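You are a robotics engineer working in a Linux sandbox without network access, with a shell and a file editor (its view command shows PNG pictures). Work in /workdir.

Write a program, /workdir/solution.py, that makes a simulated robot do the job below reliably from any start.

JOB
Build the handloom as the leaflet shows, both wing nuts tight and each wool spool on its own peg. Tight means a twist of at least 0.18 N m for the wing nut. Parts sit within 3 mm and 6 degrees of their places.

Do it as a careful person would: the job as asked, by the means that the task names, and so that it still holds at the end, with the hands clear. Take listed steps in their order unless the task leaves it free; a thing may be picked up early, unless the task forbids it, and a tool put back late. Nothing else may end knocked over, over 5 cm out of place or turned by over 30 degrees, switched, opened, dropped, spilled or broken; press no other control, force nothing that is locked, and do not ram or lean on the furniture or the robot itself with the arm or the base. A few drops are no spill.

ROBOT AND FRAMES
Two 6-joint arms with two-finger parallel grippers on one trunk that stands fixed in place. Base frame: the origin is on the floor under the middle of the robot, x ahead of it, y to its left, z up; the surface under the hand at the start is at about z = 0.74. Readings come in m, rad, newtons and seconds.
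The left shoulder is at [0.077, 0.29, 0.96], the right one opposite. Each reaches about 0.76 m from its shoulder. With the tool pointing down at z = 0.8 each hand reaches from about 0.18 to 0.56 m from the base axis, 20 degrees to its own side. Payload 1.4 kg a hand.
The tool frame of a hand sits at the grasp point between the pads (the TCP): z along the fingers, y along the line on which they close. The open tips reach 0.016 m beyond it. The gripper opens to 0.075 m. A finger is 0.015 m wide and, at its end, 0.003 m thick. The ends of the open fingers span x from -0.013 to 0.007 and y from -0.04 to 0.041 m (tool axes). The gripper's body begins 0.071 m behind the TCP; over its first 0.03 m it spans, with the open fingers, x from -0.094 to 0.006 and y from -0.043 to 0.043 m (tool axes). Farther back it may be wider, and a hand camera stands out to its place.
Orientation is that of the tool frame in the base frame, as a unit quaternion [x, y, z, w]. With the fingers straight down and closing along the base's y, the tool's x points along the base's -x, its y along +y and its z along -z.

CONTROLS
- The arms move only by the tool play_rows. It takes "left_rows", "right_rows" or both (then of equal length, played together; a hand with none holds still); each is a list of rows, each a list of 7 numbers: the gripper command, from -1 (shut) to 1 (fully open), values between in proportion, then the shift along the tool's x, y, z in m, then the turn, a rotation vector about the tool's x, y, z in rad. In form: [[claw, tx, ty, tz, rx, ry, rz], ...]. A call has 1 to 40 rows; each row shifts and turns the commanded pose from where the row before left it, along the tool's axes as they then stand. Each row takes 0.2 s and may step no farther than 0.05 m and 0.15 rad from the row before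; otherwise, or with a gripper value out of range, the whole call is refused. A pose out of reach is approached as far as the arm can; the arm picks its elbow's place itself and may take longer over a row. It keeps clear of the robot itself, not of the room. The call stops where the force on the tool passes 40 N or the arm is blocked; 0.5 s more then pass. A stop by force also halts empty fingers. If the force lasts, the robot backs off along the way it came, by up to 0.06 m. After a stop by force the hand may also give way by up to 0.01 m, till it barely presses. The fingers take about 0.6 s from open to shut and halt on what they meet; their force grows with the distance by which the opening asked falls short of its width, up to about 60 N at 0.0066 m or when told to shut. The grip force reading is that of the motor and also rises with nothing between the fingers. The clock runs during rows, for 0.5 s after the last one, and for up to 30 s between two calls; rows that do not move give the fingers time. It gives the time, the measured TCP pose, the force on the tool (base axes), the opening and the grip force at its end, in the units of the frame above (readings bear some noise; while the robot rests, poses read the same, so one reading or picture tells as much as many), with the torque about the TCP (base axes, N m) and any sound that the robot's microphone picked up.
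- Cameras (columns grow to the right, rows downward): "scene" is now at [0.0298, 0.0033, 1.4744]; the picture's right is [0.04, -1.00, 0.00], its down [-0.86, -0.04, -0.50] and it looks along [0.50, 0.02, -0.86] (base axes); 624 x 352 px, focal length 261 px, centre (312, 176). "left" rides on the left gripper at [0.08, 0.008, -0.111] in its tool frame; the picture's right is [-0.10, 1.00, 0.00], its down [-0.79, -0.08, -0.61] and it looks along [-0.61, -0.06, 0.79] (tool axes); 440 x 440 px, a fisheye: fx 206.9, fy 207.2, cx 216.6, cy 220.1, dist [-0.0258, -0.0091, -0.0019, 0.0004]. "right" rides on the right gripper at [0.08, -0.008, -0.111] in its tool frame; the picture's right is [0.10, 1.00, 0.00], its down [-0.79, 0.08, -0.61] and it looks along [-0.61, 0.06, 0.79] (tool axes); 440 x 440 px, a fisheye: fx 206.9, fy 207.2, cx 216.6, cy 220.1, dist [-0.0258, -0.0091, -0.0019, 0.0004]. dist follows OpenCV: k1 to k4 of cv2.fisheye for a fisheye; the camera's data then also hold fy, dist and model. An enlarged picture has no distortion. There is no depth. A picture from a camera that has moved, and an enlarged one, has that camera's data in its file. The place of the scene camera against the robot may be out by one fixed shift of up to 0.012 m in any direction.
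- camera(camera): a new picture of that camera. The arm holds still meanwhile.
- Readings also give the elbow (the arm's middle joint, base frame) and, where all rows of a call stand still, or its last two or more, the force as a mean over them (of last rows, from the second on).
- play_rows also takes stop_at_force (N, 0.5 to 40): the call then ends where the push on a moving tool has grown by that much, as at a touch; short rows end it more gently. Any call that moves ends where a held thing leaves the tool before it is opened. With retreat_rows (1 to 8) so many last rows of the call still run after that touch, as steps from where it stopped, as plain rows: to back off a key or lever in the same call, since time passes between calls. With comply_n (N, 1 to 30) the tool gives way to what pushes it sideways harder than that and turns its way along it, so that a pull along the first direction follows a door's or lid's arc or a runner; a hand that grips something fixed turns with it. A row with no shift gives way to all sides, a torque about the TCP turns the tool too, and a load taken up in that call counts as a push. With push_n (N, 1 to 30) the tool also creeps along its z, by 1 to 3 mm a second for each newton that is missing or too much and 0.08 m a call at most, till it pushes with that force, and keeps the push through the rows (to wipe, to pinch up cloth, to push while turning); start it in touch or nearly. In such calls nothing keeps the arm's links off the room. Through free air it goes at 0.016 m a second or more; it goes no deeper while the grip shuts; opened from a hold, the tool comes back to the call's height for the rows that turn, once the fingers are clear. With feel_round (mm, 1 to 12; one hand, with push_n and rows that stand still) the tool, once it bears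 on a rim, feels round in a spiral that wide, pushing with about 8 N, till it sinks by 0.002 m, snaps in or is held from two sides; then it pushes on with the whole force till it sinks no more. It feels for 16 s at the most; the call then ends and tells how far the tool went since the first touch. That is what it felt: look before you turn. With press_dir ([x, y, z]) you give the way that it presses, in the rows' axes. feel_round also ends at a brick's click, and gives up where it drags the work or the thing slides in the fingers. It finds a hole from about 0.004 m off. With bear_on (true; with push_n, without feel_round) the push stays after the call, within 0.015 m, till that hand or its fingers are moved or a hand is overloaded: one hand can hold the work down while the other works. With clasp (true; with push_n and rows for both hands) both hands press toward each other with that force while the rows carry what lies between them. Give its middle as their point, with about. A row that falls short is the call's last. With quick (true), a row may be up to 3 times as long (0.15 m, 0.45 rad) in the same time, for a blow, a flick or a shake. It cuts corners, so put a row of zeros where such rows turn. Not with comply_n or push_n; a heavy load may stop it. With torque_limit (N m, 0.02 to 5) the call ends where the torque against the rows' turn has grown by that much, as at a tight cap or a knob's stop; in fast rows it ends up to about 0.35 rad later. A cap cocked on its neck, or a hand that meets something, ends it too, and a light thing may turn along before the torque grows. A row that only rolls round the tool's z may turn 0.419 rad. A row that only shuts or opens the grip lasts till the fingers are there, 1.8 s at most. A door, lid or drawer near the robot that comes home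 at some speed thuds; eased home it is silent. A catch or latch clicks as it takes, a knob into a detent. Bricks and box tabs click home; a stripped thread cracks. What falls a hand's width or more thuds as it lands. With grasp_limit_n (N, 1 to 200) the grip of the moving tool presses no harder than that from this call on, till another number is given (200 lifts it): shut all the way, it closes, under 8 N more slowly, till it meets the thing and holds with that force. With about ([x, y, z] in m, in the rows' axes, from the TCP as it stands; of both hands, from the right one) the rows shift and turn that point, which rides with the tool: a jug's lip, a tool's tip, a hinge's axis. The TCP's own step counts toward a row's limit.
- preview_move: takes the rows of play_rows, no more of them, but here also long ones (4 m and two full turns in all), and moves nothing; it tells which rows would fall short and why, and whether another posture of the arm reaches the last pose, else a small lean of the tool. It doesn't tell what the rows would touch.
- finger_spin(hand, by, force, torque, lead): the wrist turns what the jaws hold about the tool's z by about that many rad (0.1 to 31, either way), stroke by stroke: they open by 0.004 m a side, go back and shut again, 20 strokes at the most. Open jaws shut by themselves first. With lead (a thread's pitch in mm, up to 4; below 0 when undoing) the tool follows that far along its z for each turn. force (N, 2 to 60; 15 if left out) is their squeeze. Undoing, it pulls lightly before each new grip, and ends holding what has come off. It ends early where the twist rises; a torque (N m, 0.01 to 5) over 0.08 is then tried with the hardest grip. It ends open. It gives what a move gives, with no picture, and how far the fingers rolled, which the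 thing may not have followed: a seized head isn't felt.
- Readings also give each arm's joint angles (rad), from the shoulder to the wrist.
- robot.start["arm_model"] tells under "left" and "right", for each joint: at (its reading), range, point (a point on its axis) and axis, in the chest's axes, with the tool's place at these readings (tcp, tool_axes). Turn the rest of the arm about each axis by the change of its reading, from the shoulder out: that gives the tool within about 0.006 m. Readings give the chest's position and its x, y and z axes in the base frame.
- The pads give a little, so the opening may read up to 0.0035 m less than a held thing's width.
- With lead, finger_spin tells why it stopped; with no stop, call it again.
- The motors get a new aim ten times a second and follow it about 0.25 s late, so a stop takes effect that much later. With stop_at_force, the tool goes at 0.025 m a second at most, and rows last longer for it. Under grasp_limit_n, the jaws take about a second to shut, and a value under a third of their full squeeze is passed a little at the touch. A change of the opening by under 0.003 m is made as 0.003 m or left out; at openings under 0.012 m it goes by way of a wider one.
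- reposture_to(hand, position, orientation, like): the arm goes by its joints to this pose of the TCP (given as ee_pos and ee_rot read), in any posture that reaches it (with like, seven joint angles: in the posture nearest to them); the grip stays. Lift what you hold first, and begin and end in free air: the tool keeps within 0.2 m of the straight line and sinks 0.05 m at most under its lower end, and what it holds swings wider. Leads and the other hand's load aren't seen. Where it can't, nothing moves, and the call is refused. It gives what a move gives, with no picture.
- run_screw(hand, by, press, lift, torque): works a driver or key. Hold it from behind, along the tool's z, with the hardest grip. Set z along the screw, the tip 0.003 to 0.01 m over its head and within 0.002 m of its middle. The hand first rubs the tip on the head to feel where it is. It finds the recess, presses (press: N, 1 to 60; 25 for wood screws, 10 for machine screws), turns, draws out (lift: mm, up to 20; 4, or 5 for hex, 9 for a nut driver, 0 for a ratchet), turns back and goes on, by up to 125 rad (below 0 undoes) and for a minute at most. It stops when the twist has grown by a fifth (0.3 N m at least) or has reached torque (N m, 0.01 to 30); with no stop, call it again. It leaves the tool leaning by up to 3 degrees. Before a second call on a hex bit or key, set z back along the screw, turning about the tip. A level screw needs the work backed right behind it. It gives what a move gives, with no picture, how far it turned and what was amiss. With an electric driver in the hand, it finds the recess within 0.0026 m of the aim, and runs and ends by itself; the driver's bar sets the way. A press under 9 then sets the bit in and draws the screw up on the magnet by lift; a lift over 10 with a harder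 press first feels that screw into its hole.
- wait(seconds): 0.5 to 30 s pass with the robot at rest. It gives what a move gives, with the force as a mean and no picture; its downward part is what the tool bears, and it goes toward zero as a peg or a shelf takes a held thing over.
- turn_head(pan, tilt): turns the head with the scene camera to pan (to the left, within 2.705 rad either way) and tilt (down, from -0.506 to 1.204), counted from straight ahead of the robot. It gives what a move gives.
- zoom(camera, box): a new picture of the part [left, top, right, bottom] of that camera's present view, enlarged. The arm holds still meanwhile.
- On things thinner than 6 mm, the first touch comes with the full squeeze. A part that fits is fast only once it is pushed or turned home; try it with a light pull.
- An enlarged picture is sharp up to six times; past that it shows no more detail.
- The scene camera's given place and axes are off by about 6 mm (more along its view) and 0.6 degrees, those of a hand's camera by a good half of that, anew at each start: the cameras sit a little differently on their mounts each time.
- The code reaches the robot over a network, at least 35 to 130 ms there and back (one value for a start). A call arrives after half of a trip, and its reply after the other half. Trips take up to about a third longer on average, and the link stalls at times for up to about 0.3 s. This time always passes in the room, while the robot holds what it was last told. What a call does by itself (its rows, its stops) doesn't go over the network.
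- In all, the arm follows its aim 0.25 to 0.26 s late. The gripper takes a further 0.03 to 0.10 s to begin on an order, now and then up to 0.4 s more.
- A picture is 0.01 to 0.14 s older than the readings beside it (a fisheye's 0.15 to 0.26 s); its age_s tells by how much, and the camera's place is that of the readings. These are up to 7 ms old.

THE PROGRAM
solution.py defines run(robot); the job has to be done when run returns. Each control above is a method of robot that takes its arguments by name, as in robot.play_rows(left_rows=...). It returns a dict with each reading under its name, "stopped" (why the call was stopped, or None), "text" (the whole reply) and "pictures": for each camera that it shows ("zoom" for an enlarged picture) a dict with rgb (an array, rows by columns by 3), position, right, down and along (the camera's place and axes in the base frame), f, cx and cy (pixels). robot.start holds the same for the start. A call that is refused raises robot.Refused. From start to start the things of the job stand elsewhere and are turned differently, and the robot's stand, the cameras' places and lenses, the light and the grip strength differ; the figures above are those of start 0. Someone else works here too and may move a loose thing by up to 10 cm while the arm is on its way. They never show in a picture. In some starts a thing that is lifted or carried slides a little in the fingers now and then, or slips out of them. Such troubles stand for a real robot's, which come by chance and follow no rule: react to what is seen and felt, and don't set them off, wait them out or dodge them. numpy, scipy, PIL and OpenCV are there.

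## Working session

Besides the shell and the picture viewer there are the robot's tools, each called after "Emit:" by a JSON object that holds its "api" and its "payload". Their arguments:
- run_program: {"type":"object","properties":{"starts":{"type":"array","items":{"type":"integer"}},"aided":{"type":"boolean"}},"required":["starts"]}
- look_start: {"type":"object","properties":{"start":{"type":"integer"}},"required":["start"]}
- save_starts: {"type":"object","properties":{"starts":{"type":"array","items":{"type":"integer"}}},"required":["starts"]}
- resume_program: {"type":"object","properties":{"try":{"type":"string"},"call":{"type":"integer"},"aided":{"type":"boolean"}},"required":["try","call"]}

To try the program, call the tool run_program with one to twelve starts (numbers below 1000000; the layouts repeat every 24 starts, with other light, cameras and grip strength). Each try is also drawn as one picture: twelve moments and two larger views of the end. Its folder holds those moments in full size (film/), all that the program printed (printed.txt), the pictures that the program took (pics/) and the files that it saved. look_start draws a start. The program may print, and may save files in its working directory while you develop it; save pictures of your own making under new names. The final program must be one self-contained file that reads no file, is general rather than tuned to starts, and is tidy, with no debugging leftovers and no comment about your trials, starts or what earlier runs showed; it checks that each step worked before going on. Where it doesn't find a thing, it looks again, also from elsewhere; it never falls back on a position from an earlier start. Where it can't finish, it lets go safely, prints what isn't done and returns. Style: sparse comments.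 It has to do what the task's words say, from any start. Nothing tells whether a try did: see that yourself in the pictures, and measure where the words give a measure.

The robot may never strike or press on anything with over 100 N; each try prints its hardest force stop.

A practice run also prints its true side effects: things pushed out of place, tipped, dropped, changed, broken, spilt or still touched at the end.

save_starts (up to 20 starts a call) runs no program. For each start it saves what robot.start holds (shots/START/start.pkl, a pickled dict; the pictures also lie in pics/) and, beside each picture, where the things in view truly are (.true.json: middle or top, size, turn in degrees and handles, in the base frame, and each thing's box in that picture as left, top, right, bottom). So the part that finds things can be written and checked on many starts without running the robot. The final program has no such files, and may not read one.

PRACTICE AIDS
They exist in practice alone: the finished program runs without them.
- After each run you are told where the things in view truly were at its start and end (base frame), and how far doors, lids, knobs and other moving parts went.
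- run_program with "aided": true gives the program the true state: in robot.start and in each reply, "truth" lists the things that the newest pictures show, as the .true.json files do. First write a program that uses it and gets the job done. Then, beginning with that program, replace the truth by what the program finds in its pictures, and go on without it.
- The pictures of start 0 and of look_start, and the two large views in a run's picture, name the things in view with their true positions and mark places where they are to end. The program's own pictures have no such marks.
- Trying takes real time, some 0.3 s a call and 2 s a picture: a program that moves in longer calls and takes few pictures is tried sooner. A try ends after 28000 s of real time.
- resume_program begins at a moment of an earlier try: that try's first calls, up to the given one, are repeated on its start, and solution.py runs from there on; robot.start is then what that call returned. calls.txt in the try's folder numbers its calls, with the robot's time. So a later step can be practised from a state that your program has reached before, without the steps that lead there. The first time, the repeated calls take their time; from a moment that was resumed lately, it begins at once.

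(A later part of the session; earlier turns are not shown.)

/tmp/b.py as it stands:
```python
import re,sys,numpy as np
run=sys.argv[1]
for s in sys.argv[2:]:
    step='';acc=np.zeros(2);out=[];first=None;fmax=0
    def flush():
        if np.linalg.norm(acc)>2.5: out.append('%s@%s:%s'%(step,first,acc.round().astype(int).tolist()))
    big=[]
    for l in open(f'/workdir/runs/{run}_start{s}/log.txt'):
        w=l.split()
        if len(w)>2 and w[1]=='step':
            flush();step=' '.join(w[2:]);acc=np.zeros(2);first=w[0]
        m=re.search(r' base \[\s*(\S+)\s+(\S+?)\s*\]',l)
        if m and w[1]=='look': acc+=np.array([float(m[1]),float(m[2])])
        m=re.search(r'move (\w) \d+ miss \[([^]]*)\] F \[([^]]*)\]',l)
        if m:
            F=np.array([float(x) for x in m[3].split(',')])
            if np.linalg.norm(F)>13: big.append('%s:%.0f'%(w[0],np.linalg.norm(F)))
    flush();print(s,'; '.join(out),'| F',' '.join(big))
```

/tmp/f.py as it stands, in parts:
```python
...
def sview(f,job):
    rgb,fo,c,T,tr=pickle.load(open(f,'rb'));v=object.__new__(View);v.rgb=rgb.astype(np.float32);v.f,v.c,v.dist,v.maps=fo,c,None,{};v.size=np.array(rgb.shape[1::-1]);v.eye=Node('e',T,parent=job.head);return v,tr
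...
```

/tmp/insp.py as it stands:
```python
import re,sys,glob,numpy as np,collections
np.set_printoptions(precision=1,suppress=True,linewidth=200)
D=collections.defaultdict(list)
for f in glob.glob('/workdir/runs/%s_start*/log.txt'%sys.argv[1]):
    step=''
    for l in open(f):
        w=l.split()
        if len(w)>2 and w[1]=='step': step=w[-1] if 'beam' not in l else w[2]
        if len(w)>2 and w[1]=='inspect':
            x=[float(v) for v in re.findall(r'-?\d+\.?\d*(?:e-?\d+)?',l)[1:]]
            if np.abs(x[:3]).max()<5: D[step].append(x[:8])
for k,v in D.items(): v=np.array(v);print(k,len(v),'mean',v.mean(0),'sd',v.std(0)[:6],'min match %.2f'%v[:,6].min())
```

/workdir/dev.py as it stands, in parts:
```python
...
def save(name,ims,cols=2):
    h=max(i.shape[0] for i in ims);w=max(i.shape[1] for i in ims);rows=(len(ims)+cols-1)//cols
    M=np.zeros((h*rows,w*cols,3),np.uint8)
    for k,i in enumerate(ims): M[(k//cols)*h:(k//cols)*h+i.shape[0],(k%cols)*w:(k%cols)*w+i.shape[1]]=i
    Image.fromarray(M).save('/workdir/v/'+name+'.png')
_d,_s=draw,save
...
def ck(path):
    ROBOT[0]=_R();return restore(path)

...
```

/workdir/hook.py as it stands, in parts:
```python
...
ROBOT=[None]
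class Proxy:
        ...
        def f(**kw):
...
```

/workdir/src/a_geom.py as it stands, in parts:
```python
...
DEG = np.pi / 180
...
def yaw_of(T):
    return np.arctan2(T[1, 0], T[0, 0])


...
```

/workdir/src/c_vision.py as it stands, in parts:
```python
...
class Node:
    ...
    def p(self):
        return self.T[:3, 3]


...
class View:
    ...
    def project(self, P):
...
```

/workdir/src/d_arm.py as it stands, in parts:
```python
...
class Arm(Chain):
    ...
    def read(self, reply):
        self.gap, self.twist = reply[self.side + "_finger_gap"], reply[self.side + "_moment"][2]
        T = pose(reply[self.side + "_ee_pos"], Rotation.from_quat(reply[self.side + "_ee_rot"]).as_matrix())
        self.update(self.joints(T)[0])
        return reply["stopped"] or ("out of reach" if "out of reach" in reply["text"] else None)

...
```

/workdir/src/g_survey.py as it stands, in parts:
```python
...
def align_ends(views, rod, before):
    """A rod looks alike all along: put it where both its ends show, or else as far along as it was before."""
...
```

```bash
cd /workdir; cat src/i_job.py
```

```text
# ---------------------------------------------------------------- taking and setting parts

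NUDGES = np.array([(0, 0, 0), (0, 0, 0), (1, 0, 0), (-1, 0, 0), (0, 1, 0), (0, -1, 0)]) * MM
LIFT, DETOUR = 0.04, 6.0


class Handler(Cell):
    def costs(self, arm, part, grasps, places, height):
        return rate(arm, grasps, places, height, self.obstacles(part))

    def fitting(self, arm, part, grasps, slot):
        """Costs and ways out, by seat and grasp, of fitting a part; a pinch on a thin edge is too weak for that."""
        cost, way = self.costs(arm, part, grasps.squared(), self.base.T @ slot.seats, slot.top)
        return np.where(grasps.width < THIN, np.inf, cost), way

    def rests(self, part, lay):
        """Poses on the tray or beside it, well clear of everything, where a part can be set down for a new grasp."""
        spots = patch([0, 0, 0], 0.12, 0.48, 0.04)
        spots[:, 2] = (FLOOR - TABLE) * (abs(spots[:, 1]) < 0.37)
        spots, others = apply(self.tray.T, spots), [n for n in self.marks + self.parts if n is not part]
        room = np.min([n.shape.distance(apply(inv(n.T), spots + 0.007 * EZ)) for n in others], 0)
        sides = [], []
        for spot in spots[np.argsort(np.hypot(*(spots - self.base.p)[:, :2].T) - 4 * np.minimum(room, 0.08))]:
            found = sides[int(spot[1] > self.base.p[1])]
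            if len(found) < 100:
                places = pose(spot) @ yaws(12) @ lay.T
                found += list(places[clearances([(part.shape, places, 0)], others, 0.02).min((1, 2)) > 0.008])
        return np.reshape(sides[0] + sides[1], (-1, 4, 4))

    def handiest(self, arm, grasps, cost, T):
        """The few cheapest grasps that keep the hand off the table when the part lies on it in the pose T."""
        tools = pose((0.5, 0, TABLE)) @ T @ grasps.T
        rows = np.flatnonzero(np.isfinite(cost) & (tools[:, 2, 2] < -0.2) & (abs(tools[:, 2, 1]) < 0.75))
        if len(rows):
            rows = rows[clearances(arm.hand_pieces(tools[rows], grasps.gap[rows]), [self.table], 0.002).min((1, 2)) > 1.2 * MM]
        return rows[np.argsort(cost[rows])[:8]]

    def onward(self, part, slot, lay):
        """The places where a part can be laid so, and the cost of taking it on from each to its slot."""
        places, grasps = self.rests(part, lay), part.kind.grasps if lay.upright else part.kind.rescue
        total = np.full(len(places), np.inf)
        for arm in self.arms if len(places) else ():
            put = self.fitting(arm, part, grasps, slot)[0].min(0) + grasps.cost
            best = self.handiest(arm, grasps, put, lay.T @ lay.fall)
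            if len(best):
                total = np.minimum(total, (self.costs(arm, part, grasps.only(best), places @ lay.fall, LIFT)[0] + put[best]).min(1))
        return places, np.minimum(total, 4 * DETOUR)

    def plan(self, slot, parts):
        """The best way to take one of some parts, in a grasp that can fit it or else set it down; None if there is none."""
        kind, plans, takes, onward = slot.kind, [(np.inf, None)], [], {}

        def best():
            return min(plans, key=lambda plan: plan[0])

        def add(put, arm, part, grasps, take, way):
            turn, i = np.unravel_index((take + put).argmin(), take.shape)
            plans.append((take[turn, i] + put[i], (arm, part, kind.same[turn], grasps.only(i), way[turn, i])))

        for grasps, part, arm in itertools.product(kind.families + [kind.rescue], parts, self.arms):
            if grasps and part.fallen() == (grasps is kind.rescue) and (grasps is kind.grasps or best()[0] > grasps.cost.min() + 2):
                take, way = self.costs(arm, part, grasps, part.T @ kind.same, LIFT)
                take = take + grasps.cost + self.rng.uniform(0, min(slot.setbacks, 3), take.shape)
                rows = np.flatnonzero(np.isfinite(take.min(0)))
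                if len(rows):
                    takes.append((arm, part, grasps.only(rows), take[:, rows], way[:, rows]))
                    add(self.fitting(arm, part, grasps.only(rows), slot)[0].min(0), *takes[-1])
        for lay in kind.lays:
            for arm, part, grasps, take, way in takes:
                rows = self.handiest(arm, grasps.squared(), take.min(0), lay.T)
                if len(rows) and best()[0] > take[:, rows].min() + DETOUR:
                    places, then = onward[part, lay] = onward.get((part, lay)) or self.onward(part, slot, lay)
                    if len(places):
                        put = self.costs(arm, part, grasps.only(rows).squared(), places, LIFT)[0] + then[:, None]
                        add(put.min(0) + DETOUR - 2, arm, part, grasps.only(rows), take[:, rows], way[:, rows])
            if best()[1]:
                break
        self.cost = best()[0]
        return best()[1]

    def slot_for(self, part):
        return next(slot for slot in self.slots if slot.suits(part) and not slot.part)

    def clear_way(self, slot, parts):
        """A plan to take up the thing that keeps the hands from some parts."""
        near = sorted(self.loose(), key=lambda other: min(norm(other.p - part.p) for part in parts))
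        for other in [other for other in near if other not in parts][:4]:
            self.parts.remove(other)
            freed = self.plan(slot, parts)
            self.parts.append(other)
            if freed:
                return self.plan(self.slot_for(other), [other])

    def fetch(self, slot):
        """Take up a part for a slot; one that is on its way into it is not drawn out again."""
        parts = list(filter(slot.suits, self.parts))
        offsets = [self.offset(part, self.nearest_seat(part, slot), slot.keys) for part in parts]
        begun = [part for part, (side, above) in zip(parts, offsets) if side < 0.012 and -0.012 < above < slot.gates[-1, 0] - 2.5 * MM]
        plan = self.plan(slot, begun or parts) or self.clear_way(slot, begun or parts)
        if not plan:
            raise Setback("no way to bring the %s" % slot.name)
        arm, part, turn, grasp, way = plan
        part.T = part.T @ turn
        self.note("plan", slot.name, arm.side, "%.1f" % self.cost, part.name, part.p, apply(grasp.T, PAD), grasp.T[:3, 2],
                  "skew %.0f" % (norm(between(grasp.T, grasp.square)[3:]) / DEG), way)
        self.take(arm, part, grasp, way)
        if part in begun:
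            arm.bound = slot
        else:
            arm.glide(raised(arm.tool.T, LIFT), 0.004)
            self.look(arm, [part.corners()])

    def steer(self, arm, where, back, keys, close, look):
        """Approach and look till the key points, which ride with the tool, are where they would be with it at where()."""
        for allowance in np.array([0, 0, 0, 1, 2, 3, 3]) * MM:
            arm.approach(where(), back)
            look()
            miss = apply(where(), keys()) - apply(arm.tool.T, keys())
            self.note("  steer", miss[np.linalg.norm(miss, axis=1).argmax()])
            if np.linalg.norm(miss * [1, 1, 0.35], axis=1).max() < close + allowance:
                return
        raise Setback("the %s hand does not come to its place" % arm.side)

    def take(self, arm, part, grasp, way):
        def at(distance):
            return backed(part.T @ grasp.T, way, distance)

        def look():
            self.look(arm, [apply(at(0), box(-20, 20, -30, 30, 0, 20) * MM)], part)
            if self.stale:
                raise Setback("something has been moved")

        self.travel(arm, at(BACK_OFF), grasp.gap)
        look()
        back = (at(0.014) - at(0))[:3, 3]
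        self.steer(arm, lambda: at(0.022), back, lambda: [PAD], 2.5 * MM, look)
        self.steer(arm, lambda: at(0), back, lambda: [PAD], 1.3 * MM, look)
        arm.jaws(0, rows=3, grasp_limit_n=25 if part.kind.name == "spool" or grasp.width < THIN else 200)
        self.note("gap", arm.gap, grasp.width)
        if not max(0.75 * grasp.width - 2 * MM, EMPTY) < arm.gap < 1.1 * grasp.width + 4 * MM:
            raise Setback("the %s is not in the fingers" % part.name)
        part.ride(arm.tool)
        slid = pose(-PAD) @ part.local @ grasp.T @ pose(PAD)
        part.local = pose(slid[:3, 3] * [1, 0, 1] + PAD, rot(rotvec(slid[:3, :3]) * EY)) @ pose(-PAD) @ inv(grasp.square)
        arm.held, arm.anchor, part.points = part, part.local, 100

    def lower(self, arm, seat, slot=None):
        """Bring the held part straight down to a pose in the base's frame, lining it up afresh at each of a slot's gates."""
        part, keys = arm.held, slot.keys if slot else arm.held.shape.middle[None]

        def at(height, nudge=NUDGES[0]):
            return pose(nudge + height * EZ) @ self.base.T @ seat @ inv(part.local)

        def look():
            spots = apply(part.T, keys)
            spots = spots if np.ptp(spots, axis=0).max() > 0.1 else spots.mean(0)[None]
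            self.look(arm, [p + box(-15, 15, -15, 15, -15, 20) * MM for p in spots])
            if slot and part.doubted:
                raise Setback("the %s has shifted in the fingers" % part.name)
            return self.offset(part, seat, keys)

        if not arm.bound:
            self.travel(arm, at(slot.top if slot else 0.03))
        side, above = look()
        for height, close in slot.gates if slot and not arm.bound else ():
            for nudge in NUDGES:
                self.steer(arm, lambda: at(height + 0.004, nudge), 0.014 * EZ, lambda: apply(part.local, keys), close, look)
                arm.glide(at(max(height - 0.007, -0.003), nudge), 0.002)
                side, above = look()
                self.note("gate", height, side, above)
                if above < max(height - 2.5 * MM, 1.5 * MM):
                    break
            else:
                raise Setback("the %s does not go on" % part.name)
        arm.bound, stalls = slot, 0
        while stalls < 3 and (above > 1.2 * MM or (slot and side > 0.7 * slot.slack.min())):
            if stalls and above > 6 * MM:
                arm.glide(at(above + 3 * MM), 0.003)
            arm.glide(at(above - 0.03 if above > 0.04 else -0.003 - 0.005 * stalls if above > 1.2 * MM else MM), 0.003)
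            before, (side, above) = above, look()
            self.note("down", side, above)
            stalls += above > before - 0.012 or above < 0.01
            if before - 0.7 * MM < above < 4 * MM and above > 1.2 * MM:
                break

    def let_go(self, arm):
        """Open the fingers; a part that was going into a slot counts as fitted till it is checked."""
        part, slot, arm.held, arm.bound = arm.held, arm.bound, None, None
        part.ride(None)
        part.doubted = bool(slot)
        if slot:
            self.seat(part, slot)
        arm.unclamp(arm.gap + SPARE + 2 * MM)

    def in_hand(self, arm):
        return Grasps(arm.held.shape, inv(arm.held.local)[None], np.array([arm.gap]), np.zeros(1))

    def set_down(self, arm):
        """Leave the held part on the tray, as nearly upright as this grasp allows, to be taken in a better one."""
        part, grasp = arm.held, self.in_hand(arm)
        for lay in part.kind.lays:
            if len(self.handiest(arm, grasp, grasp.cost, lay.T)):
                places, onward = self.onward(part, self.slot_for(part), lay)
                cost, way = self.costs(arm, part, grasp, places, LIFT) if len(places) else (np.full((1, 1), np.inf), None)
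                if np.isfinite(cost.min()):
                    break
        else:
            raise Setback("no place to set the %s down" % part.name)
        best = (cost[:, 0] + onward).argmin()
        self.note("set down", places[best, :3, 3], "tip %.0f cost %.1f %.1f" % (tilt_of(lay.T) / DEG, cost[best, 0], onward[best]))
        self.lower(arm, inv(self.base.T) @ places[best])
        self.let_go(arm)
        part.T, part.refusals = moved(places[best], between(places[best], part.T) * [1, 1, 0, 0, 0, 1]) @ lay.fall, 0
        arm.glide(backed(arm.tool.T, way[best, 0], BACK_OFF), 0.006)
        self.look(arm, [part.corners()], part)

    def deliver(self, arm, slot):
        """Fit the held part, or set it down if this grasp does not serve."""
        part = arm.held
        cost, way = (x[:, 0] for x in self.fitting(arm, part, self.in_hand(arm), slot))
        turns = np.cumprod([np.roll(cost, k) < 3 for k in range(1, 9)], 0).sum(0) * (slot.kind.name == "nut")
        best = (cost - 0.3 * turns).argmin()
        self.note("deliver", "%.1f" % cost[best], turns[best])
        if not arm.bound and (cost[best] > 2 * DETOUR or part.refusals > 2):
            return self.set_down(arm)
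        part.refusals += 1
        if arm.bound:
            turns[best] = 0
        self.lower(arm, pose(slot.lead) @ (self.nearest_seat(part, slot) if arm.bound else slot.seats[best]), slot)
        if turns[best]:
            self.swing(arm, part, arm.tool.T, np.arange(1, 3 * turns[best] + 1) * 5 * DEG, 3 * MM)
        self.let_go(arm)
        arm.glide(backed(arm.tool.T, way[best], BACK_OFF), 0.006)
        self.inspect(arm, part)
        part.doubted = part.kind.name == "rod"  # this hand sees it end on

    def swing(self, arm, nut, start, angles, press):
        """Turn the tool clockwise about a nut's axis, through angles from a pose."""
        arm.follow(arm.postures(raised(turned(EZ, -angles, nut.p) @ start, -press)))

    def inspect(self, arm, part, wary=False):
        """Check that a fitted part is in its seat; one that is not counts as loose again, or as lost."""
        seat, slot, part.doubted = part.local, part.slot, False
        try:
            self.look(arm, [part.corners()], part, spread(1, 1, 1.5, 3), wary)
        except Missing:
            self.lose(part)
            raise
        off, z = between(pose(slot.lead) @ seat, part.local), part.local[2, 3]
        if part.kind.name == "nut":
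            off[2] = z - np.clip(z, NUT_SEAT, slot.seats[0, 2, 3])
        self.note("inspect", off[:3], (off[3:] / DEG).round(1).tolist(), "%.2f %d" % (part.match, part.points))
        if norm(off[:3] / slot.slack) > 1 or norm(off[3:5]) > 5.5 * DEG:
            part.ride(None)
            part.slot = slot.part = None
            raise Setback("the %s is not in its seat" % slot.name)
        part.local = pose(np.r_[seat[:2, 3], z], yaw=yaw_of(part.local)) if part.kind.name == "nut" else seat

    def verify(self, slot):
        """Have a hand's camera tell whether a slot holds its part."""
        part = slot.part
        if part is None:
            part = Part(slot.kind, self.base.T @ slot.seats[0])
            part.name, part.colour = (slot.name, WOOL[slot.name.split()[0]]) if slot.kind.name == "spool" else (part.name, None)
        for arm in self.arms[::1 if part.middle()[1] > 0 else -1]:
            for T in self.lookouts(arm, part.middle(), 0.22, part)[:1]:
                self.travel(arm, T)
                if slot.part is None:
                    self.parts.append(part)
                    self.seat(part, slot)
                return self.inspect(arm, part)
        raise Setback("no camera can be brought to the %s" % slot.name)
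```

```bash
cd /workdir; cat src/j_job.py; cat hook.py; cat x/full.py
```

```text
# ---------------------------------------------------------------- the wing nuts, and the job as a whole

NUT_GRIPS = np.array([grip((0, 0, 12), 0, lean) for lean in (10, 20, 30, 40, 50, 60)])
NUT_GAP, NOTCH = 0.056, 5 * DEG
SNUG, FIRM, TIGHT = 0.13, 0.22, 0.33  # N m, with room for the error of the reading


class Job(Handler):
    def wrench(self, nut):
        """By arm, heading and lean: what a notch of a stroke on the nut is worth there, and the way in."""
        grips = Grasps(nut.shape, NUT_GRIPS, np.full(len(NUT_GRIPS), NUT_GAP - SPARE), None)
        cost, way = np.swapaxes([self.costs(arm, nut, grips, pose(nut.p) @ yaws(72), MM) for arm in self.arms], 0, 1)
        if not np.isfinite(cost.min()):
            raise Setback("no hand can turn the nut")
        return 1 - (cost - np.sort(cost.min((0, 2)))[8]).clip(-0.3, None) / 1.2, way

    def next_stroke(self, nut, worth, last, snug):
        """Arm, lean, first heading and notches of the best stroke; a snug nut is gripped by its wing tips."""
        strokes = []
        for quarter in (1, 3) if snug else range(4):
            heading = yaw_of(nut.T) + quarter * np.pi / 2
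            gain = np.cumsum(worth[:, (round(heading / NOTCH) - np.arange(38)) % 72], 1)[:, 2:]
            if snug:
                gain = np.minimum(gain, 8) + 0.01 * gain
            if last:
                gain[last[0], :, last[1]] += 5 - 4 * snug
            side, notches, lean = np.unravel_index(gain.argmax(), gain.shape)
            strokes.append((gain.max(), side, lean, heading, notches + 2))
        if np.isfinite(max(strokes)[0]):
            return max(strokes)[1:]
        if not snug:
            raise Setback("no hand can turn the nut")
        return self.next_stroke(nut, worth, last, False)

    def surround(self, arm, nut, grasp, way, swing, wary):
        """Bring the open fingers round a nut on its stud: by a swing about it if one is given, else from outside."""
        def at(distance):
            return backed(pose(nut.p) @ grasp, way, distance)

        def look(wary=False):
            self.look(arm, [nut.corners()], nut, spread(0.3, 0.7, 0.1, 4), wary)
            axis = apply(self.base.T, nut.slot.seats[0, :3, 3])
            nut.T = pose(np.r_[axis[:2], nut.p[2]], yaw=yaw_of(nut.T))

        if swing is None:
            self.travel(arm, at(BACK_OFF), NUT_GAP)
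        else:
            arm.arrive(arm.postures(turned(EZ, np.linspace(-swing, 0, int(abs(swing) / 0.1) + 2), nut.p) @ at(0)))
        look(wary)
        miss = between(at(0) @ pose(PAD), arm.tool.T @ pose(PAD))
        self.note("  round", miss[:3], "%.0f" % (miss[5] / DEG))
        if norm(miss[:3]) > 2.5 * MM:
            back = (at(0.014) - at(0))[:3, 3]
            if swing is None:
                self.steer(arm, lambda: at(0.022), back, lambda: [PAD], 2.5 * MM, look)
            self.steer(arm, lambda: at(0), back, lambda: [PAD], 2 * MM, look)

    def stroke(self, arm, nut, notches, idle, snug):
        """Grip the nut and turn it, in short steps near the beam; gives the greatest twist, and whether the nut stalled."""
        arm.jaws(0, rows=3, grasp_limit_n=200)
        if arm.gap < 10 * MM:
            raise Setback("the nut is not in the fingers")
        to_go, start, gap = (nut.local[2, 3] - NUT_SEAT) / PITCH, arm.tool.T, arm.gap
        done, twists, stalled = 0, [0.0], False
        while done < notches and not stalled:
            more = min(notches - done, notches if to_go > 2 else 1 if snug else 2)
            # Bearing down starts the thread, and at the end keeps the loom from turning along.
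            self.swing(arm, nut, start, (done + np.arange(1, more + 1)) * NOTCH, 6 * MM if snug else 3 * MM * (to_go > 5.5))
            done += more
            twists.append(arm.twist - np.median(idle))
            if len(idle) < 12 and to_go > 2 and twists[-1] < TIGHT:
                idle.append(arm.twist)
            snug = snug or twists[-1] > SNUG
            stalled = twists[-1] > TIGHT or min(twists[-4:]) > SNUG or 0.03 < arm.gap < gap - 0.5 * MM
        turn = between(start, arm.tool.T)[5]
        nut.T = raised(turned(EZ, turn, nut.p) @ nut.T, turn / (2 * np.pi) * PITCH)
        self.note("stroke", arm.side, "n %d turn %.0f to go %.1f gap %.1f %.1f idle %.2f" % (
            notches, turn / DEG, to_go, gap * 1e3, arm.gap * 1e3, np.median(idle)), np.round(twists[1:], 2).tolist())
        arm.unclamp(NUT_GAP)
        return max(twists), stalled

    def screw(self, nut):
        """Turn a nut down its stud, stroke by stroke, till it is tight."""
        worth, ways = self.wrench(nut)
        arm = last = None
        idle, snug, tight, stalls = ([0.08], [0.08]), False, False, []
        for _ in range(90):
            side, lean, heading, notches = self.next_stroke(nut, worth, last, snug)
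            swing = None
            if last == (side, lean):
                now = yaw_of(arm.tool.T @ inv(NUT_GRIPS[lean]))
                swing = (heading - now + 0.5) % (2 * np.pi) - 0.5
                if worth[side, np.rint(np.linspace(now, now + swing, 72) / NOTCH).astype(int)[2:] % 72, lean].min() < -3:
                    swing = None
            arm, last = self.arms[side], (side, lean)
            way = ways[side, round(heading / NOTCH) % 72, lean]
            self.surround(arm, nut, pose(yaw=heading) @ NUT_GRIPS[lean], way, swing, snug)
            across = abs(wrap(heading - yaw_of(nut.T), np.pi))
            self.note("  heading %.0f lean %d across %.0f" % (heading / DEG, lean, across / DEG))
            if 15 * DEG < across < 82 * DEG:
                continue
            twist, stalled = self.stroke(arm, nut, notches, idle[side], snug)
            to_go = (nut.local[2, 3] - NUT_SEAT) / PITCH
            snug = snug or (to_go < 1.6 and twist > SNUG)
            stalls = stalls + [twist] if stalled else []
            tight = twist > TIGHT or sum(t > FIRM for t in stalls) > 1
            if len(stalls) > 3 or (tight and to_go < 0.8):
                break
        self.withdraw(arm)
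        self.inspect(arm, nut, True)
        nut.tight = tight and nut.local[2, 3] < NUT_SEAT + 2 * MM
        if not nut.tight:
            raise Setback("the nut does not come tight")
        for slot in self.slots:
            if slot.kind.name == "rod" and slot.part:
                slot.lead, slot.part.doubted = slot.lead * any(s.kind is nut.kind for s in self.undone()), True

    def recover(self):
        """After a setback: see what the hands still hold, draw them out and go over the table again."""
        for arm in self.arms:
            if arm.held:
                arm.jaws(0)
            if arm.held and arm.gap < EMPTY:
                self.lose(arm.held)
                arm.held = arm.bound = None
            if arm.bound:
                self.let_go(arm)
            elif not arm.held and arm.claw == -1 and arm.gap > EMPTY:
                arm.unclamp(arm.gap + SPARE)
        self.survey()

    def work_on(self, slot):
        """Take the next step towards filling a slot."""
        def at_hand():
            return any(map(slot.suits, self.parts))

        holder = next((arm for arm in self.arms if arm.held), None)
        if holder and slot.suits(holder.held) and not slot.part:
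            self.deliver(holder, slot)
        elif holder:
            self.set_down(holder)
        elif slot.part and slot.part.doubted:
            self.verify(slot)
        elif slot.part:
            self.screw(slot.part)
        elif at_hand():
            self.fetch(slot)
        else:
            self.survey()
            if not at_hand() and slot.setbacks % 2:
                self.verify(slot)
            if not at_hand() and not slot.part:
                self.scout(at_hand)
                if not at_hand():
                    raise Setback("the %s is not to be found" % slot.name)

    def prepare(self):
        for arm in self.arms:
            arm.go_home()
        self.robot.turn_head(pan=0.0, tilt=1.04)

    def undone(self):
        return [slot for slot in self.slots if not slot.done()]

    def build(self):
        """Work through the leaflet's steps, and go over the finished loom once more."""
        for _ in range(200):
            slot = (self.undone() or self.slots[-1:])[0]
            untried = [arm for arm in self.arms if not arm.toured]
            try:
                self.note("step", slot.name)
                if self.stale or slot.done():
                    self.recover()
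                    if not self.undone():
                        return
                elif untried:
                    self.tour(untried[-1])
                else:
                    self.work_on(slot)
            except (Setback, self.robot.Refused) as why:
                self.note("SETBACK", slot.name, why)
                self.stale, slot.setbacks = True, slot.setbacks + 1
                if slot.setbacks > 8:
                    print("giving up:", why)
                    return

    def stand_down(self):
        """Leave nothing in the hands, and draw them clear."""
        for arm in self.arms:
            for step in (self.let_go if arm.bound else self.set_down,) * bool(arm.held) + (self.park,):
                try:
                    step(arm)
                except (Setback, self.robot.Refused) as why:
                    print("while standing down:", why)


def run(robot):
    job = Job(robot)
    job.prepare()
    job.build()
    if job.undone():
        job.stand_down()
        print("not done:", ", ".join(slot.name for slot in job.undone()))
    else:
        print("the loom is built")

# ======================= development hooks (never in the final file)
import pickle, time, traceback, os, sys
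from PIL import Image
np.set_printoptions(precision=2,suppress=True,linewidth=200)
LOG=[None];OFF=np.zeros(3)
def log(*a):
    if LOG[0] is None: LOG[0]=open('log.txt','w')
    print(ROBOT[0].calls,*[(x*1e3 if isinstance(x,(np.ndarray,np.floating)) else x) for x in a],file=LOG[0],flush=True)
ROBOT=[None]
class Proxy:
    def __init__(s,r,calls=0): s.r=r;s.start=r.start;s.Refused=r.Refused;s.calls=calls;s.truth=r.start.get('truth');s.last=None
    def __getattr__(s,k):
        if k.startswith('__'): raise AttributeError(k)
        def f(**kw):
            out=getattr(s.r,k)(**kw);s.calls+=1
            if out.get('truth'): s.truth=out['truth']
            if k not in('camera','zoom'): s.last=out
            if out.get('stopped'): log('STOPPED',k,out['stopped'])
            s.text=out['text']
            for line in out['text'].split('\n'):
                if any(w in line for w in('short','reach','could')): log('TEXT',line)
                if any(w in line for w in('sound','heard','thud','click','crack')): log('SOUND',line)
            return out
        return f
def draw(view,nodes,blockers=(),scale=1.5,spacing=3):
    im=cv2.resize(view.rgb.astype(np.uint8),None,fx=scale,fy=scale,interpolation=cv2.INTER_CUBIC)
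    for node,P,T,w in outline(view,nodes,blockers,spacing):
        uv=(view.project(apply(node.T,P))+0.5)*scale-0.5
        for (u,v),k in zip(uv,w): cv2.circle(im,(int(round(u*16)),int(round(v*16))),11,(0,255,0) if k==1 else (255,0,255),-1,cv2.LINE_AA,4)
    return im
def flat(o,memo):
    if isinstance(o,Proxy): return ('robot',)
    if isinstance(o,Shape):
        for k,v in SHAPES.items():
            if v is o: return ('shape',k)
    if isinstance(o,Kind): return ('kind',o.name)
    if isinstance(o,(Node,Cell,Chain,Slot,Shape,View)):
        if id(o) not in memo:
            memo[id(o)]=None;memo[id(o)]=(type(o).__name__,{k:flat(v,memo) for k,v in o.__dict__.items() if k not in('reply','rgb')})
        return ('obj',id(o))
    if isinstance(o,(list,tuple)): return ('list',[flat(x,memo) for x in o])
    if isinstance(o,dict): return ('dict',[(flat(k,memo),flat(v,memo)) for k,v in o.items()])
    return ('val',o)
def unflat(root,memo):
    made={i:object.__new__(globals()[c]) for i,(c,_) in memo.items()}
    def u(x):
        t=x[0]
        return ROBOT[0] if t=='robot' else SHAPES[x[1]] if t=='shape' else KINDS[x[1]] if t=='kind' else made[x[1]] if t=='obj' else [u(y) for y in x[1]] if t=='list' else {u(a):u(b) for a,b in x[1]} if t=='dict' else x[1]
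    for i,(c,d) in memo.items(): made[i].__dict__.update({k:u(v) for k,v in d.items()})
    return u(root)
def checkpoint(job,tag=''):
    memo={};root=flat(job,memo);pickle.dump((root,memo,ROBOT[0].calls),open('ck%d.pkl'%ROBOT[0].calls,'wb'));log('CHECKPOINT',tag)
def restore(path):
    root,memo,calls=pickle.load(open(path,'rb'));ROBOT[0].calls=calls;return unflat(root,memo)
def kind_of(n): return ([k for k in ('post','lower beam','top beam','bracket','rod','spool','nut') if k in n]+[None])[0]
def truth_pose(t):
    k=kind_of(t['name']);x,y,z=t['centre'];a=(t['yaw']+90)*DEG
    T=pose((x,y,z if k=='rod' else t['foot_top_z'][0]),yaw=a-(np.pi/2 if k=='nut' else 0))
    return T@pose((0.017,0,0)) if k=='bracket' else T
def truth_world(job,things):
    rod=[t for t in things if 'rod' in t['name']][0];b=np.array(rod['centre'])-[0.075,-0.3195,0.015]
    job.tray.T=pose(b+[0.075,0,-0.006]);job.base.T=pose(b);job.leaflet.T=pose(b+[0.273,0,-0.006]);job.parts=[]
    for t in things:
        if kind_of(t['name']):
            p=Part(KINDS[kind_of(t['name'])],truth_pose(t));job.parts.append(p)
            if p.name=='spool': p.name=t['name'].replace(' wool','');p.colour=np.array(WOOL[p.name.split()[0]])
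def truth_of(part):
    c=apply(part.T,part.shape.middle)-OFF;ts=[t for t in (ROBOT[0].truth or []) if kind_of(t['name'])==part.kind.name]
    if not ts: return 'no truth'
    t=min(ts,key=lambda t:norm(c-t['centre']));return 'est-true %s tilt %.1f/%s'%(((c-t['centre'])*1e3).round(1),tilt_of(part.T)/DEG,t['tilt'])
SAVE=dict(pics=True,raw=False)
_look=Cell.look
def dd(A,B):
    e=between(A,B);return str(np.r_[e[:3]*1e3,e[3:]/DEG].round(1))
def look(self,arm,foci=(),target=None,*a,**kw):
    t0=time.time();T0=arm.tool.T;got=[];old=arm.pictures;t1=target and target.T;h0=arm.held and arm.held.local;b0=self.base.T
    def pics(*f):
        v=old(*f);got.extend(v)
        if SAVE['raw']:
            del arm.pictures
            os.makedirs('raw',exist_ok=True);memo={};root=flat((self,arm,[{k:(x.astype(np.uint8) if k=='rgb' else x) for k,x in w.__dict__.items() if k!='maps'} for w in got],target),memo)
            pickle.dump((root,memo),open('raw/%04d.pkl'%ROBOT[0].calls,'wb'))
        return v
    arm.pictures=pics
    oldw=self.watch;self.watch=lambda p:(got.append(Cell.watch(self,p)),got[-1])[1]
    try: return _look(self,arm,foci,target,*a,**kw)
    finally:
        self.__dict__.pop('watch',None)
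        arm.__dict__.pop('pictures',None)
        if got:
            n=ROBOT[0].calls
            log('look',arm.side[0],'agree %.2f'%agreement(self.marks+self.parts),'tool',dd(T0,arm.tool.T),'base',(self.base.p-b0[:3,3])[:2],('%s %d/%.2f d%s'%(target.name,target.points,target.match,dd(t1,target.T))+truth_of(target)) if target else '',('held %d/%.2f d%s '%(arm.held.points,arm.held.match,dd(h0,arm.held.local))+truth_of(arm.held)) if arm.held else '',['%s %.2f'%(p.name,p.match) for p in self.parts+self.marks if p.points>25 and p.match<0.5] or '','%.1fs'%(time.time()-t0))
            if SAVE['pics']:
                os.makedirs('o',exist_ok=True)
                Image.fromarray(np.hstack([cv2.copyMakeBorder(i,0,660-i.shape[0],0,0,0) for i in [draw(v,self.marks+self.parts+arm.tips,self.blockers()) for v in got[-4:]]])).save('o/%04d.jpg'%n,quality=80)
Cell.look=look
_survey=Cell.survey
def survey(self):
    v=_survey(self);os.makedirs('o',exist_ok=True)
    Image.fromarray(draw(v,self.marks+self.parts,self.marks+self.parts,scale=1)).save('o/%04d_s.jpg'%ROBOT[0].calls,quality=85)
    pickle.dump((v.rgb.astype(np.uint8),v.f,v.c,v.eye.T,ROBOT[0].truth),open('o/%04d_s.pkl'%ROBOT[0].calls,'wb'))
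    ts=[t for t in ROBOT[0].truth or [] if 'base' in t['name']]
    if ts: OFF[:2]=(apply(self.base.T,self.base.shape.middle)-ts[0]['centre'])[:2];log('offset',OFF)
    return v
Cell.survey=survey
Scene.note=lambda self,*a:log(*a)
_work=Job.work_on
def work_on(self,slot):
    checkpoint(self,slot.name+' t=%.0f real=%.0f'%(ROBOT[0].last['time_s'] if ROBOT[0].last else 0,time.time()-T00));return _work(self,slot)
Job.work_on=work_on
T00=time.time()
_follow=Arm.follow
def follow(self,path,**kw):
    try: return _follow(self,path,**kw)
    finally:
        r=ROBOT[0].last
        log('  move',self.side[0],len(path),'miss',dd(self.tool_at(path[-1]),self.tool.T),'F',r.get(self.side+'_mean force',r[self.side+'_force']),'gap %.1f'%(self.gap*1e3))
Arm.follow=follow
def begin(robot,ck=None):
    ROBOT[0]=Proxy(robot)
    if ck: return restore(ck)
    job=Job(ROBOT[0]);job.prepare();return job
def guarded(f):
    def run(robot):
        try: f(robot)
        except Exception as e:
            log(traceback.format_exc());print('EXC',repr(e))
    return run
_wo=Job.work_on
def work_on2(self,slot):
    if time.time()-T00>LIMIT_S[0]: raise RuntimeError('real time is up')
    return _wo(self,slot)
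Job.work_on=work_on2;LIMIT_S=[5300]
@guarded
def run(robot):
    job=begin(robot)
    try: job.build()
    finally: print([s.name for s in job.slots if not s.done()],sum(s.setbacks for s in job.slots),ROBOT[0].calls)
```

```bash
cd /workdir; cat /tmp/f.py; echo ------; cat /tmp/m.py; echo ------; cat dev.py; echo -----; cat /tmp/p.py; echo ----; cat /tmp/rod.py; echo ---; cat x/drop.py; cat /tmp/ed.py
```

```text
# offline: find fallen parts in the drop run's surveys
from dev import *
R=sys.argv[1]
def upgrade(job):
    job.ghosts=[];job.surveys=3;job.table=job.room[1]
    for s,n in zip(job.slots,leaflet_steps()): s.slack,s.lead,s.seats=n.slack,n.lead,n.seats
    return job
def sview(f,job):
    rgb,fo,c,T,tr=pickle.load(open(f,'rb'));v=object.__new__(View);v.rgb=rgb.astype(np.float32);v.f,v.c,v.dist,v.maps=fo,c,None,{};v.size=np.array(rgb.shape[1::-1]);v.eye=Node('e',T,parent=job.head);return v,tr
if __name__=='__main__':
  ims=[]
  for s in sys.argv[2:]:
    d=f'/workdir/runs/{R}_start{s}';f=sorted(glob.glob(d+'/o/*_s.pkl'))[-1];n=int(f[-10:-6])
    job=upgrade(ck(d+f'/ck{n}.pkl'));v,tr=sview(f,job);ROBOT[0].truth=tr
    Scene.note=lambda s,*a:None
    t0=time.time();old=list(job.parts);job.update(v,job.hands());out=[]
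    ok=[(p,min((t for t in tr if kind_of(t['name'])==p.kind.name),key=lambda t:norm(p.middle()-t['centre']),default=None)) for p in job.parts]
    OFF[:2]=np.median([p.middle()-t['centre'] for p,t in ok if t and p in old],0)[:2]
    for p in job.parts:
        if p not in old or p.name=='rod': out.append('%s %.2f/%d %s'%(p.name,p.match,p.points,truth_of(p)[9:]))
    miss=[k for k in KINDS if sum(p.kind.name==k for p in job.parts)<KINDS[k].count]
    print(s,'%.0fs'%(time.time()-t0),'; '.join(out).replace('  ',' '),'MISSING',miss,flush=True)
    Image.fromarray(draw2(v,job.marks+job.parts,job.marks+job.parts,scale=1)).save(f[:-4]+'.jpg',quality=88)
    ROBOT[0].calls=n;memo={};root=flat(job,memo);pickle.dump((root,memo,n),open(d+'/new.pkl','wb'))
------
import sys,glob,pickle,numpy as np
from PIL import Image
R=sys.argv[1];ims=[]
for s in sys.argv[2:]:
    f=sorted(glob.glob(f'/workdir/runs/{R}_start{s}/o/*_s.jpg'))[-1]
    tr=pickle.load(open(f[:-4]+'.pkl','rb'))[-1]
    y=np.mean([t['centre'][1] for t in tr if 'lower' in t['name']] or [0]);u=int((0.66-y)*1000)
    ims.append(Image.open(f).crop((u-430,110,u+530,700)).resize((640,393),Image.LANCZOS))
M=Image.new('RGB',(640*3,393*((len(ims)+2)//3)))
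for k,i in enumerate(ims): M.paste(i,(k%3*640,k//3*393))
M.save('/workdir/v/a.png')
------
import glob, json, pickle, sys, time
for _f in sorted(glob.glob('/workdir/src/*.py')):
    exec(compile(open(_f).read(),_f,'exec'))
from PIL import Image
np.set_printoptions(precision=2,suppress=True,linewidth=170)
def load(path):
    j=json.load(open(path[:-4]+'.json')); j={k:(np.array(v) if isinstance(v,list) else v) for k,v in j.items()}
    j['rgb']=np.array(Image.open(path).convert('RGB')); return j
def draw(view,nodes,blockers=(),scale=2,spacing=3):
    im=cv2.resize(view.rgb.astype(np.uint8),None,fx=scale,fy=scale,interpolation=cv2.INTER_CUBIC)
    for node,P,T,w in outline(view,nodes,blockers,spacing):
        uv=(view.project(apply(node.T,P))+0.5)*scale-0.5
        for (u,v),k in zip(uv,w): cv2.circle(im,(int(round(u*16)),int(round(v*16))),14,(0,255,0) if k==1 else (255,0,255),-1,cv2.LINE_AA,4)
    return im
def save(name,ims,cols=2):
    h=max(i.shape[0] for i in ims);w=max(i.shape[1] for i in ims);rows=(len(ims)+cols-1)//cols
    M=np.zeros((h*rows,w*cols,3),np.uint8)
    for k,i in enumerate(ims): M[(k//cols)*h:(k//cols)*h+i.shape[0],(k%cols)*w:(k%cols)*w+i.shape[1]]=i
    Image.fromarray(M).save('/workdir/v/'+name+'.png')
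_d,_s=draw,save
_h=open('/workdir/hook.py').read();exec(compile(_h[:_h.index("SAVE=dict")],'hook','exec'));draw2=draw;draw,save=_d,_s
def raw(path):
    root,memo=pickle.load(open(path,'rb'))
    job,arm,vs,target=unflat(root,memo);views=[]
    for d in vs:
        v=object.__new__(View);v.__dict__.update(d);v.rgb=v.rgb.astype(np.float32);v.maps={};views.append(v)
    for a in job.arms:
        for n,(s,_,_) in zip(a.body,[(FINGERS[x][k],0,0) for k in (0,1) for x in (1,-1)]): n.shape=s
    return job,arm,views,target
class _R: calls=0
def ck(path):
    ROBOT[0]=_R();return restore(path)

def shot_things(s):
    th={}
    for c in ['scene','left','right']:
        for t in json.load(open(f'/workdir/shots/{s}/pics/000_{c}.true.json'))['things']: th[(t['name'],tuple(t['centre']))]=t
    return list(th.values())
def shot_job(s):
    r=_R();r.start=pickle.load(open(f'/workdir/shots/{s}/start.pkl','rb'));job=Job(r);truth_world(job,shot_things(s))
    for a in job.arms: a.update(a.joints(a.home)[0]);a.parked=True
    return job
Scene.note=lambda s,*a:print(*[x*1e3 if isinstance(x,(np.ndarray,np.floating)) else x for x in a])
-----
# dry planning of the whole job: no robot
from dev import *
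V=len(sys.argv)<3
def mock(job):
    travel=job.travel
    def follow(a,p):
        if len(p)>3 and sys._getframe(2).f_code.co_name in('travel','withdraw'):
            d=clearance(a,np.array([a.q]+list(p)),job.obstacles(a.held))
            if d.min()<min(d[0],d[-1],0.012)-0.002 or (sys._getframe(2).f_code.co_name=='withdraw' and d[-1]<0.012): print('   tight',sys._getframe(2).f_code.co_name,job.undone()[0].name,(d*1e3).round().astype(int).tolist()[:40])
        a.update(p[-1])
    def put(arm,T): arm.update(arm.postures(T[None])[0])
    for a in job.arms:
        a.go_home=lambda a=a:setattr(a,'parked',True)
        a.follow=lambda p,a=a:follow(a,p)
        def jaws(g,a=a,**k): a.gap=min(g,.075);a.update(a.q)
        a.jaws=a.unclamp=jaws
    def take(arm,part,grasp,way):
        travel(arm,backed(part.T@grasp.T,way,BACK_OFF),grasp.gap);put(arm,part.T@grasp.T);arm.jaws(grasp.width-.0005)
        part.ride(arm.tool);part.local=inv(grasp.square);arm.held=part
    def lower(arm,seat,slot=None):
        T=job.base.T@seat@inv(arm.held.local)
        if not arm.bound: travel(arm,raised(T,slot.top if slot else .03))
        put(arm,T);arm.bound=slot
    job.take,job.lower=take,lower;job.look=lambda *a,**k:None
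    job.inspect=lambda arm,part:setattr(part,'doubted',False)
def dry(s):
    job=shot_job(s);out=[];t0=time.time()
    notes=[];job.note=lambda *a:(notes.append(a),V and Scene.note(job,*a))
    mock(job)
    def do(slot,label):
        txt=label+':';t1=time.time()
        try:
            for k in range(5):
                if slot.part: break
                job.work_on(slot) if any(map(slot.suits,job.parts)) else (_ for _ in ()).throw(Setback('missing'))
                job.work_on(slot)
            txt+='>'.join(n[2][0]+n[3]+('s'+n[8][5:] if float(n[8][5:])>1 else '')+('('+n[4]+')' if n[1]!=slot.name else '') for n in notes if n[0]=='plan')
            if not slot.part: txt+='LOOP'
            if slot.kind.name=='nut' and slot.part:
                nut=slot.part;w,_=job.wrench(nut);side,lean,h,n=job.next_stroke(nut,w,None,False);ok=np.isfinite(w)
                txt+='(t%d %s%d n%d any %d)'%([n for n in notes if n[0]=='deliver'][-1][2],'lr'[side],lean,n,ok.any((0,2)).sum()*5)
        except Setback as e:
            txt+='FAIL '+str(e)
            for a in job.arms:
                if a.held: a.held.ride(None);a.held=None
                a.bound=None;a.update(a.joints(a.home)[0]);a.parked=True
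        if not slot.part:
            ps=[p for p in job.parts if slot.suits(p)]
            if ps: ps[0].T=job.base.T@slot.seats[0];job.seat(ps[0],slot)
        if slot.part: slot.part.tight=True
        notes.clear();out.append(txt+(' %.0fs'%(time.time()-t1) if time.time()-t1>15 else ''))
    for slot in job.slots:
        if slot.name=='red spool':
            rs=job.slots[5];rod=rs.part;rod.ride(None);rod.slot=rs.part=None;rod.T=pose((0,.003,0))@rod.T;do(rs,'ROD')
        do(slot,''.join(w[:3] for w in slot.name.split()))
    print('==',s,(job.base.p[:2]*1e3).round(),'%.0f s'%(time.time()-t0),' '.join(o for o in out if V or 'FAIL' in o or 'LOOP' in o or o.endswith('s')),flush=True)
if __name__=='__main__':
    for s in map(int,sys.argv[1:]): dry(s)
----
import sys,glob,pickle,numpy as np
R=sys.argv[1]
for d in sorted(glob.glob(f'/workdir/runs/{R}_start*')):
    out=[]
    for f in sorted(glob.glob(d+'/o/*_s.pkl')):
        tr=pickle.load(open(f,'rb'))[-1] or []
        posts=[t['centre'] for t in tr if 'post' in t['name']];rod=[t['centre'] for t in tr if 'rod' in t['name']]
        if len(posts)==2 and rod and rod[0][2]>0.8:
            out.append((f[-10:-6],((np.array(rod[0])-np.mean(posts,0))*1e3).round(1).tolist()))
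    print(d[-10:],out)
---
DROP=[None]
_play=Proxy.__getattr__
def getter(s,k):
    f=_play(s,k)
    if k!='play_rows': return f
    def g(**kw):
        key=[x for x in kw if x.endswith('_rows')][0]
        if DROP[0] and len(kw[key])>DROP[0]+3:
            rows=[list(r) for r in kw[key][:DROP[0]+1]];rows[-1][0]=1.0;DROP[0]=None
            out=f(**{key:rows});out['stopped']='injected slip';log('INJECT',len(rows));return out
        return f(**kw)
    return g
Proxy.__getattr__=getter
@guarded
def run(robot):
    job=begin(robot);job.survey()
    for arm in job.arms[::-1]: job.tour(arm)
    rng=np.random.default_rng(int(abs(robot.start['left_ee_pos'][0])*1e5))
    big=[['heddle rod','left post'],['top beam','right post'],['lower beam','left post']][rng.integers(3)]
    names=[rng.choice(['red spool','blue spool','cream spool','orange spool']),'left wing nut','left bracket']+big
    for name in names:
        slot=[s for s in job.slots if s.name==name][0]
        try:
            checkpoint(job,name);job.fetch(slot)
            arm=[a for a in job.arms if a.held][0];DROP[0]=int(rng.integers(4,13))
            job.deliver(arm,slot)
        except Setback as why: log('SETBACK',name,why)
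        DROP[0]=None
        try:
            job.recover();checkpoint(job,'after '+name)
        except Setback as why: log('SETBACK',name,why)
    print('done')
def sub(path,a,b):
    path='/workdir/src/'+path if '/' not in path else path
    s=open(path).read(); assert s.count(a)==1,(path,s.count(a),a); open(path,'w').write(s.replace(a,b))
```

```bash
cd /workdir; mkdir -p tools; cp /tmp/f.py /tmp/m.py /tmp/p.py /tmp/rod.py /tmp/ed.py /tmp/b.py /tmp/insp.py tools/ 2>/dev/null; cat > /tmp/r1.py <<'E'
import sys; sys.argv=['x','036']+sys.argv[1:]
exec(open('/tmp/f.py').read().split("if __name__")[0])
ims=[]
for s in sys.argv[2:]:
    d=f'/workdir/runs/036_start{s}';f=sorted(glob.glob(d+'/o/*_s.pkl'))[-1]
    job=ck(d+'/new.pkl');v,tr=sview(f,job);ROBOT[0].truth=tr
    t=[t for t in tr if 'rod' in t['name']][0];print(s,t)
    rod=[p for p in job.parts if p.name=='rod']
    if rod:
        rod=rod[0];print(rod.p,yaw_of(rod.T)/DEG);align_ends([v],rod,rod.local)
    uv=v.project(np.array(t['centre']));u,w=uv.astype(int)
    a=draw2(v,job.parts,job.parts,scale=2)
    pad=lambda im:np.pad(im,((400,400),(400,400),(0,0)))
    ims.append(pad(a)[2*w+400-300:2*w+400+300,2*u+400-160:2*u+400+160])
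save('a',ims,6)
E
./py /tmp/r1.py 7 8 12 16 18 20
```

```text
7 {'name': 'heddle rod', 'centre': [0.455, -0.409, 0.761], 'size': [0.25, 0.014, 0.014], 'yaw': 0.0, 'tilt': 9, 'foot_top_z': [0.753, 0.769]}
[ 0.44 -0.42  0.76] 88.64441792102463
   ends 0.10 91.5 next 0.01
8 {'name': 'heddle rod', 'centre': [0.48, -0.309, 0.761], 'size': [0.25, 0.014, 0.014], 'yaw': 0.0, 'tilt': 9, 'foot_top_z': [0.753, 0.769]}
[ 0.46 -0.31  0.76] 89.30787240081263
   ends 0.00 -15.5 next 0.00
12 {'name': 'heddle rod', 'centre': [0.399, -0.467, 0.747], 'size': [0.25, 0.014, 0.014], 'yaw': -24.0, 'tilt': 112, 'foot_top_z': [0.738, 0.756]}
[0.49 0.1  0.78] 1.6865272418618584
   ends 0.00 -100.0 next 0.00
16 {'name': 'heddle rod', 'centre': [0.387, -0.481, 0.747], 'size': [0.25, 0.014, 0.014], 'yaw': -26.0, 'tilt': 105, 'foot_top_z': [0.738, 0.756]}
[0.49 0.06 0.78] -0.24792026363941772
   ends 0.08 -96.25 next 0.02
18 {'name': 'heddle rod', 'centre': [0.426, -0.469, 0.765], 'size': [0.25, 0.014, 0.014], 'yaw': 0.0, 'tilt': 27, 'foot_top_z': [0.755, 0.774]}
[ 0.43 -0.47  0.75] 89.85479516698516
   ends 0.44 0.0 next 0.00
20 {'name': 'heddle rod', 'centre': [0.403, -0.266, 0.757], 'size': [0.25, 0.014, 0.014], 'yaw': 15.0, 'tilt': 19, 'foot_top_z': [0.744, 0.77]}
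[ 0.42 -0.27  0.75] 105.34589929429556
   ends 0.08 66.0 next 0.05
```

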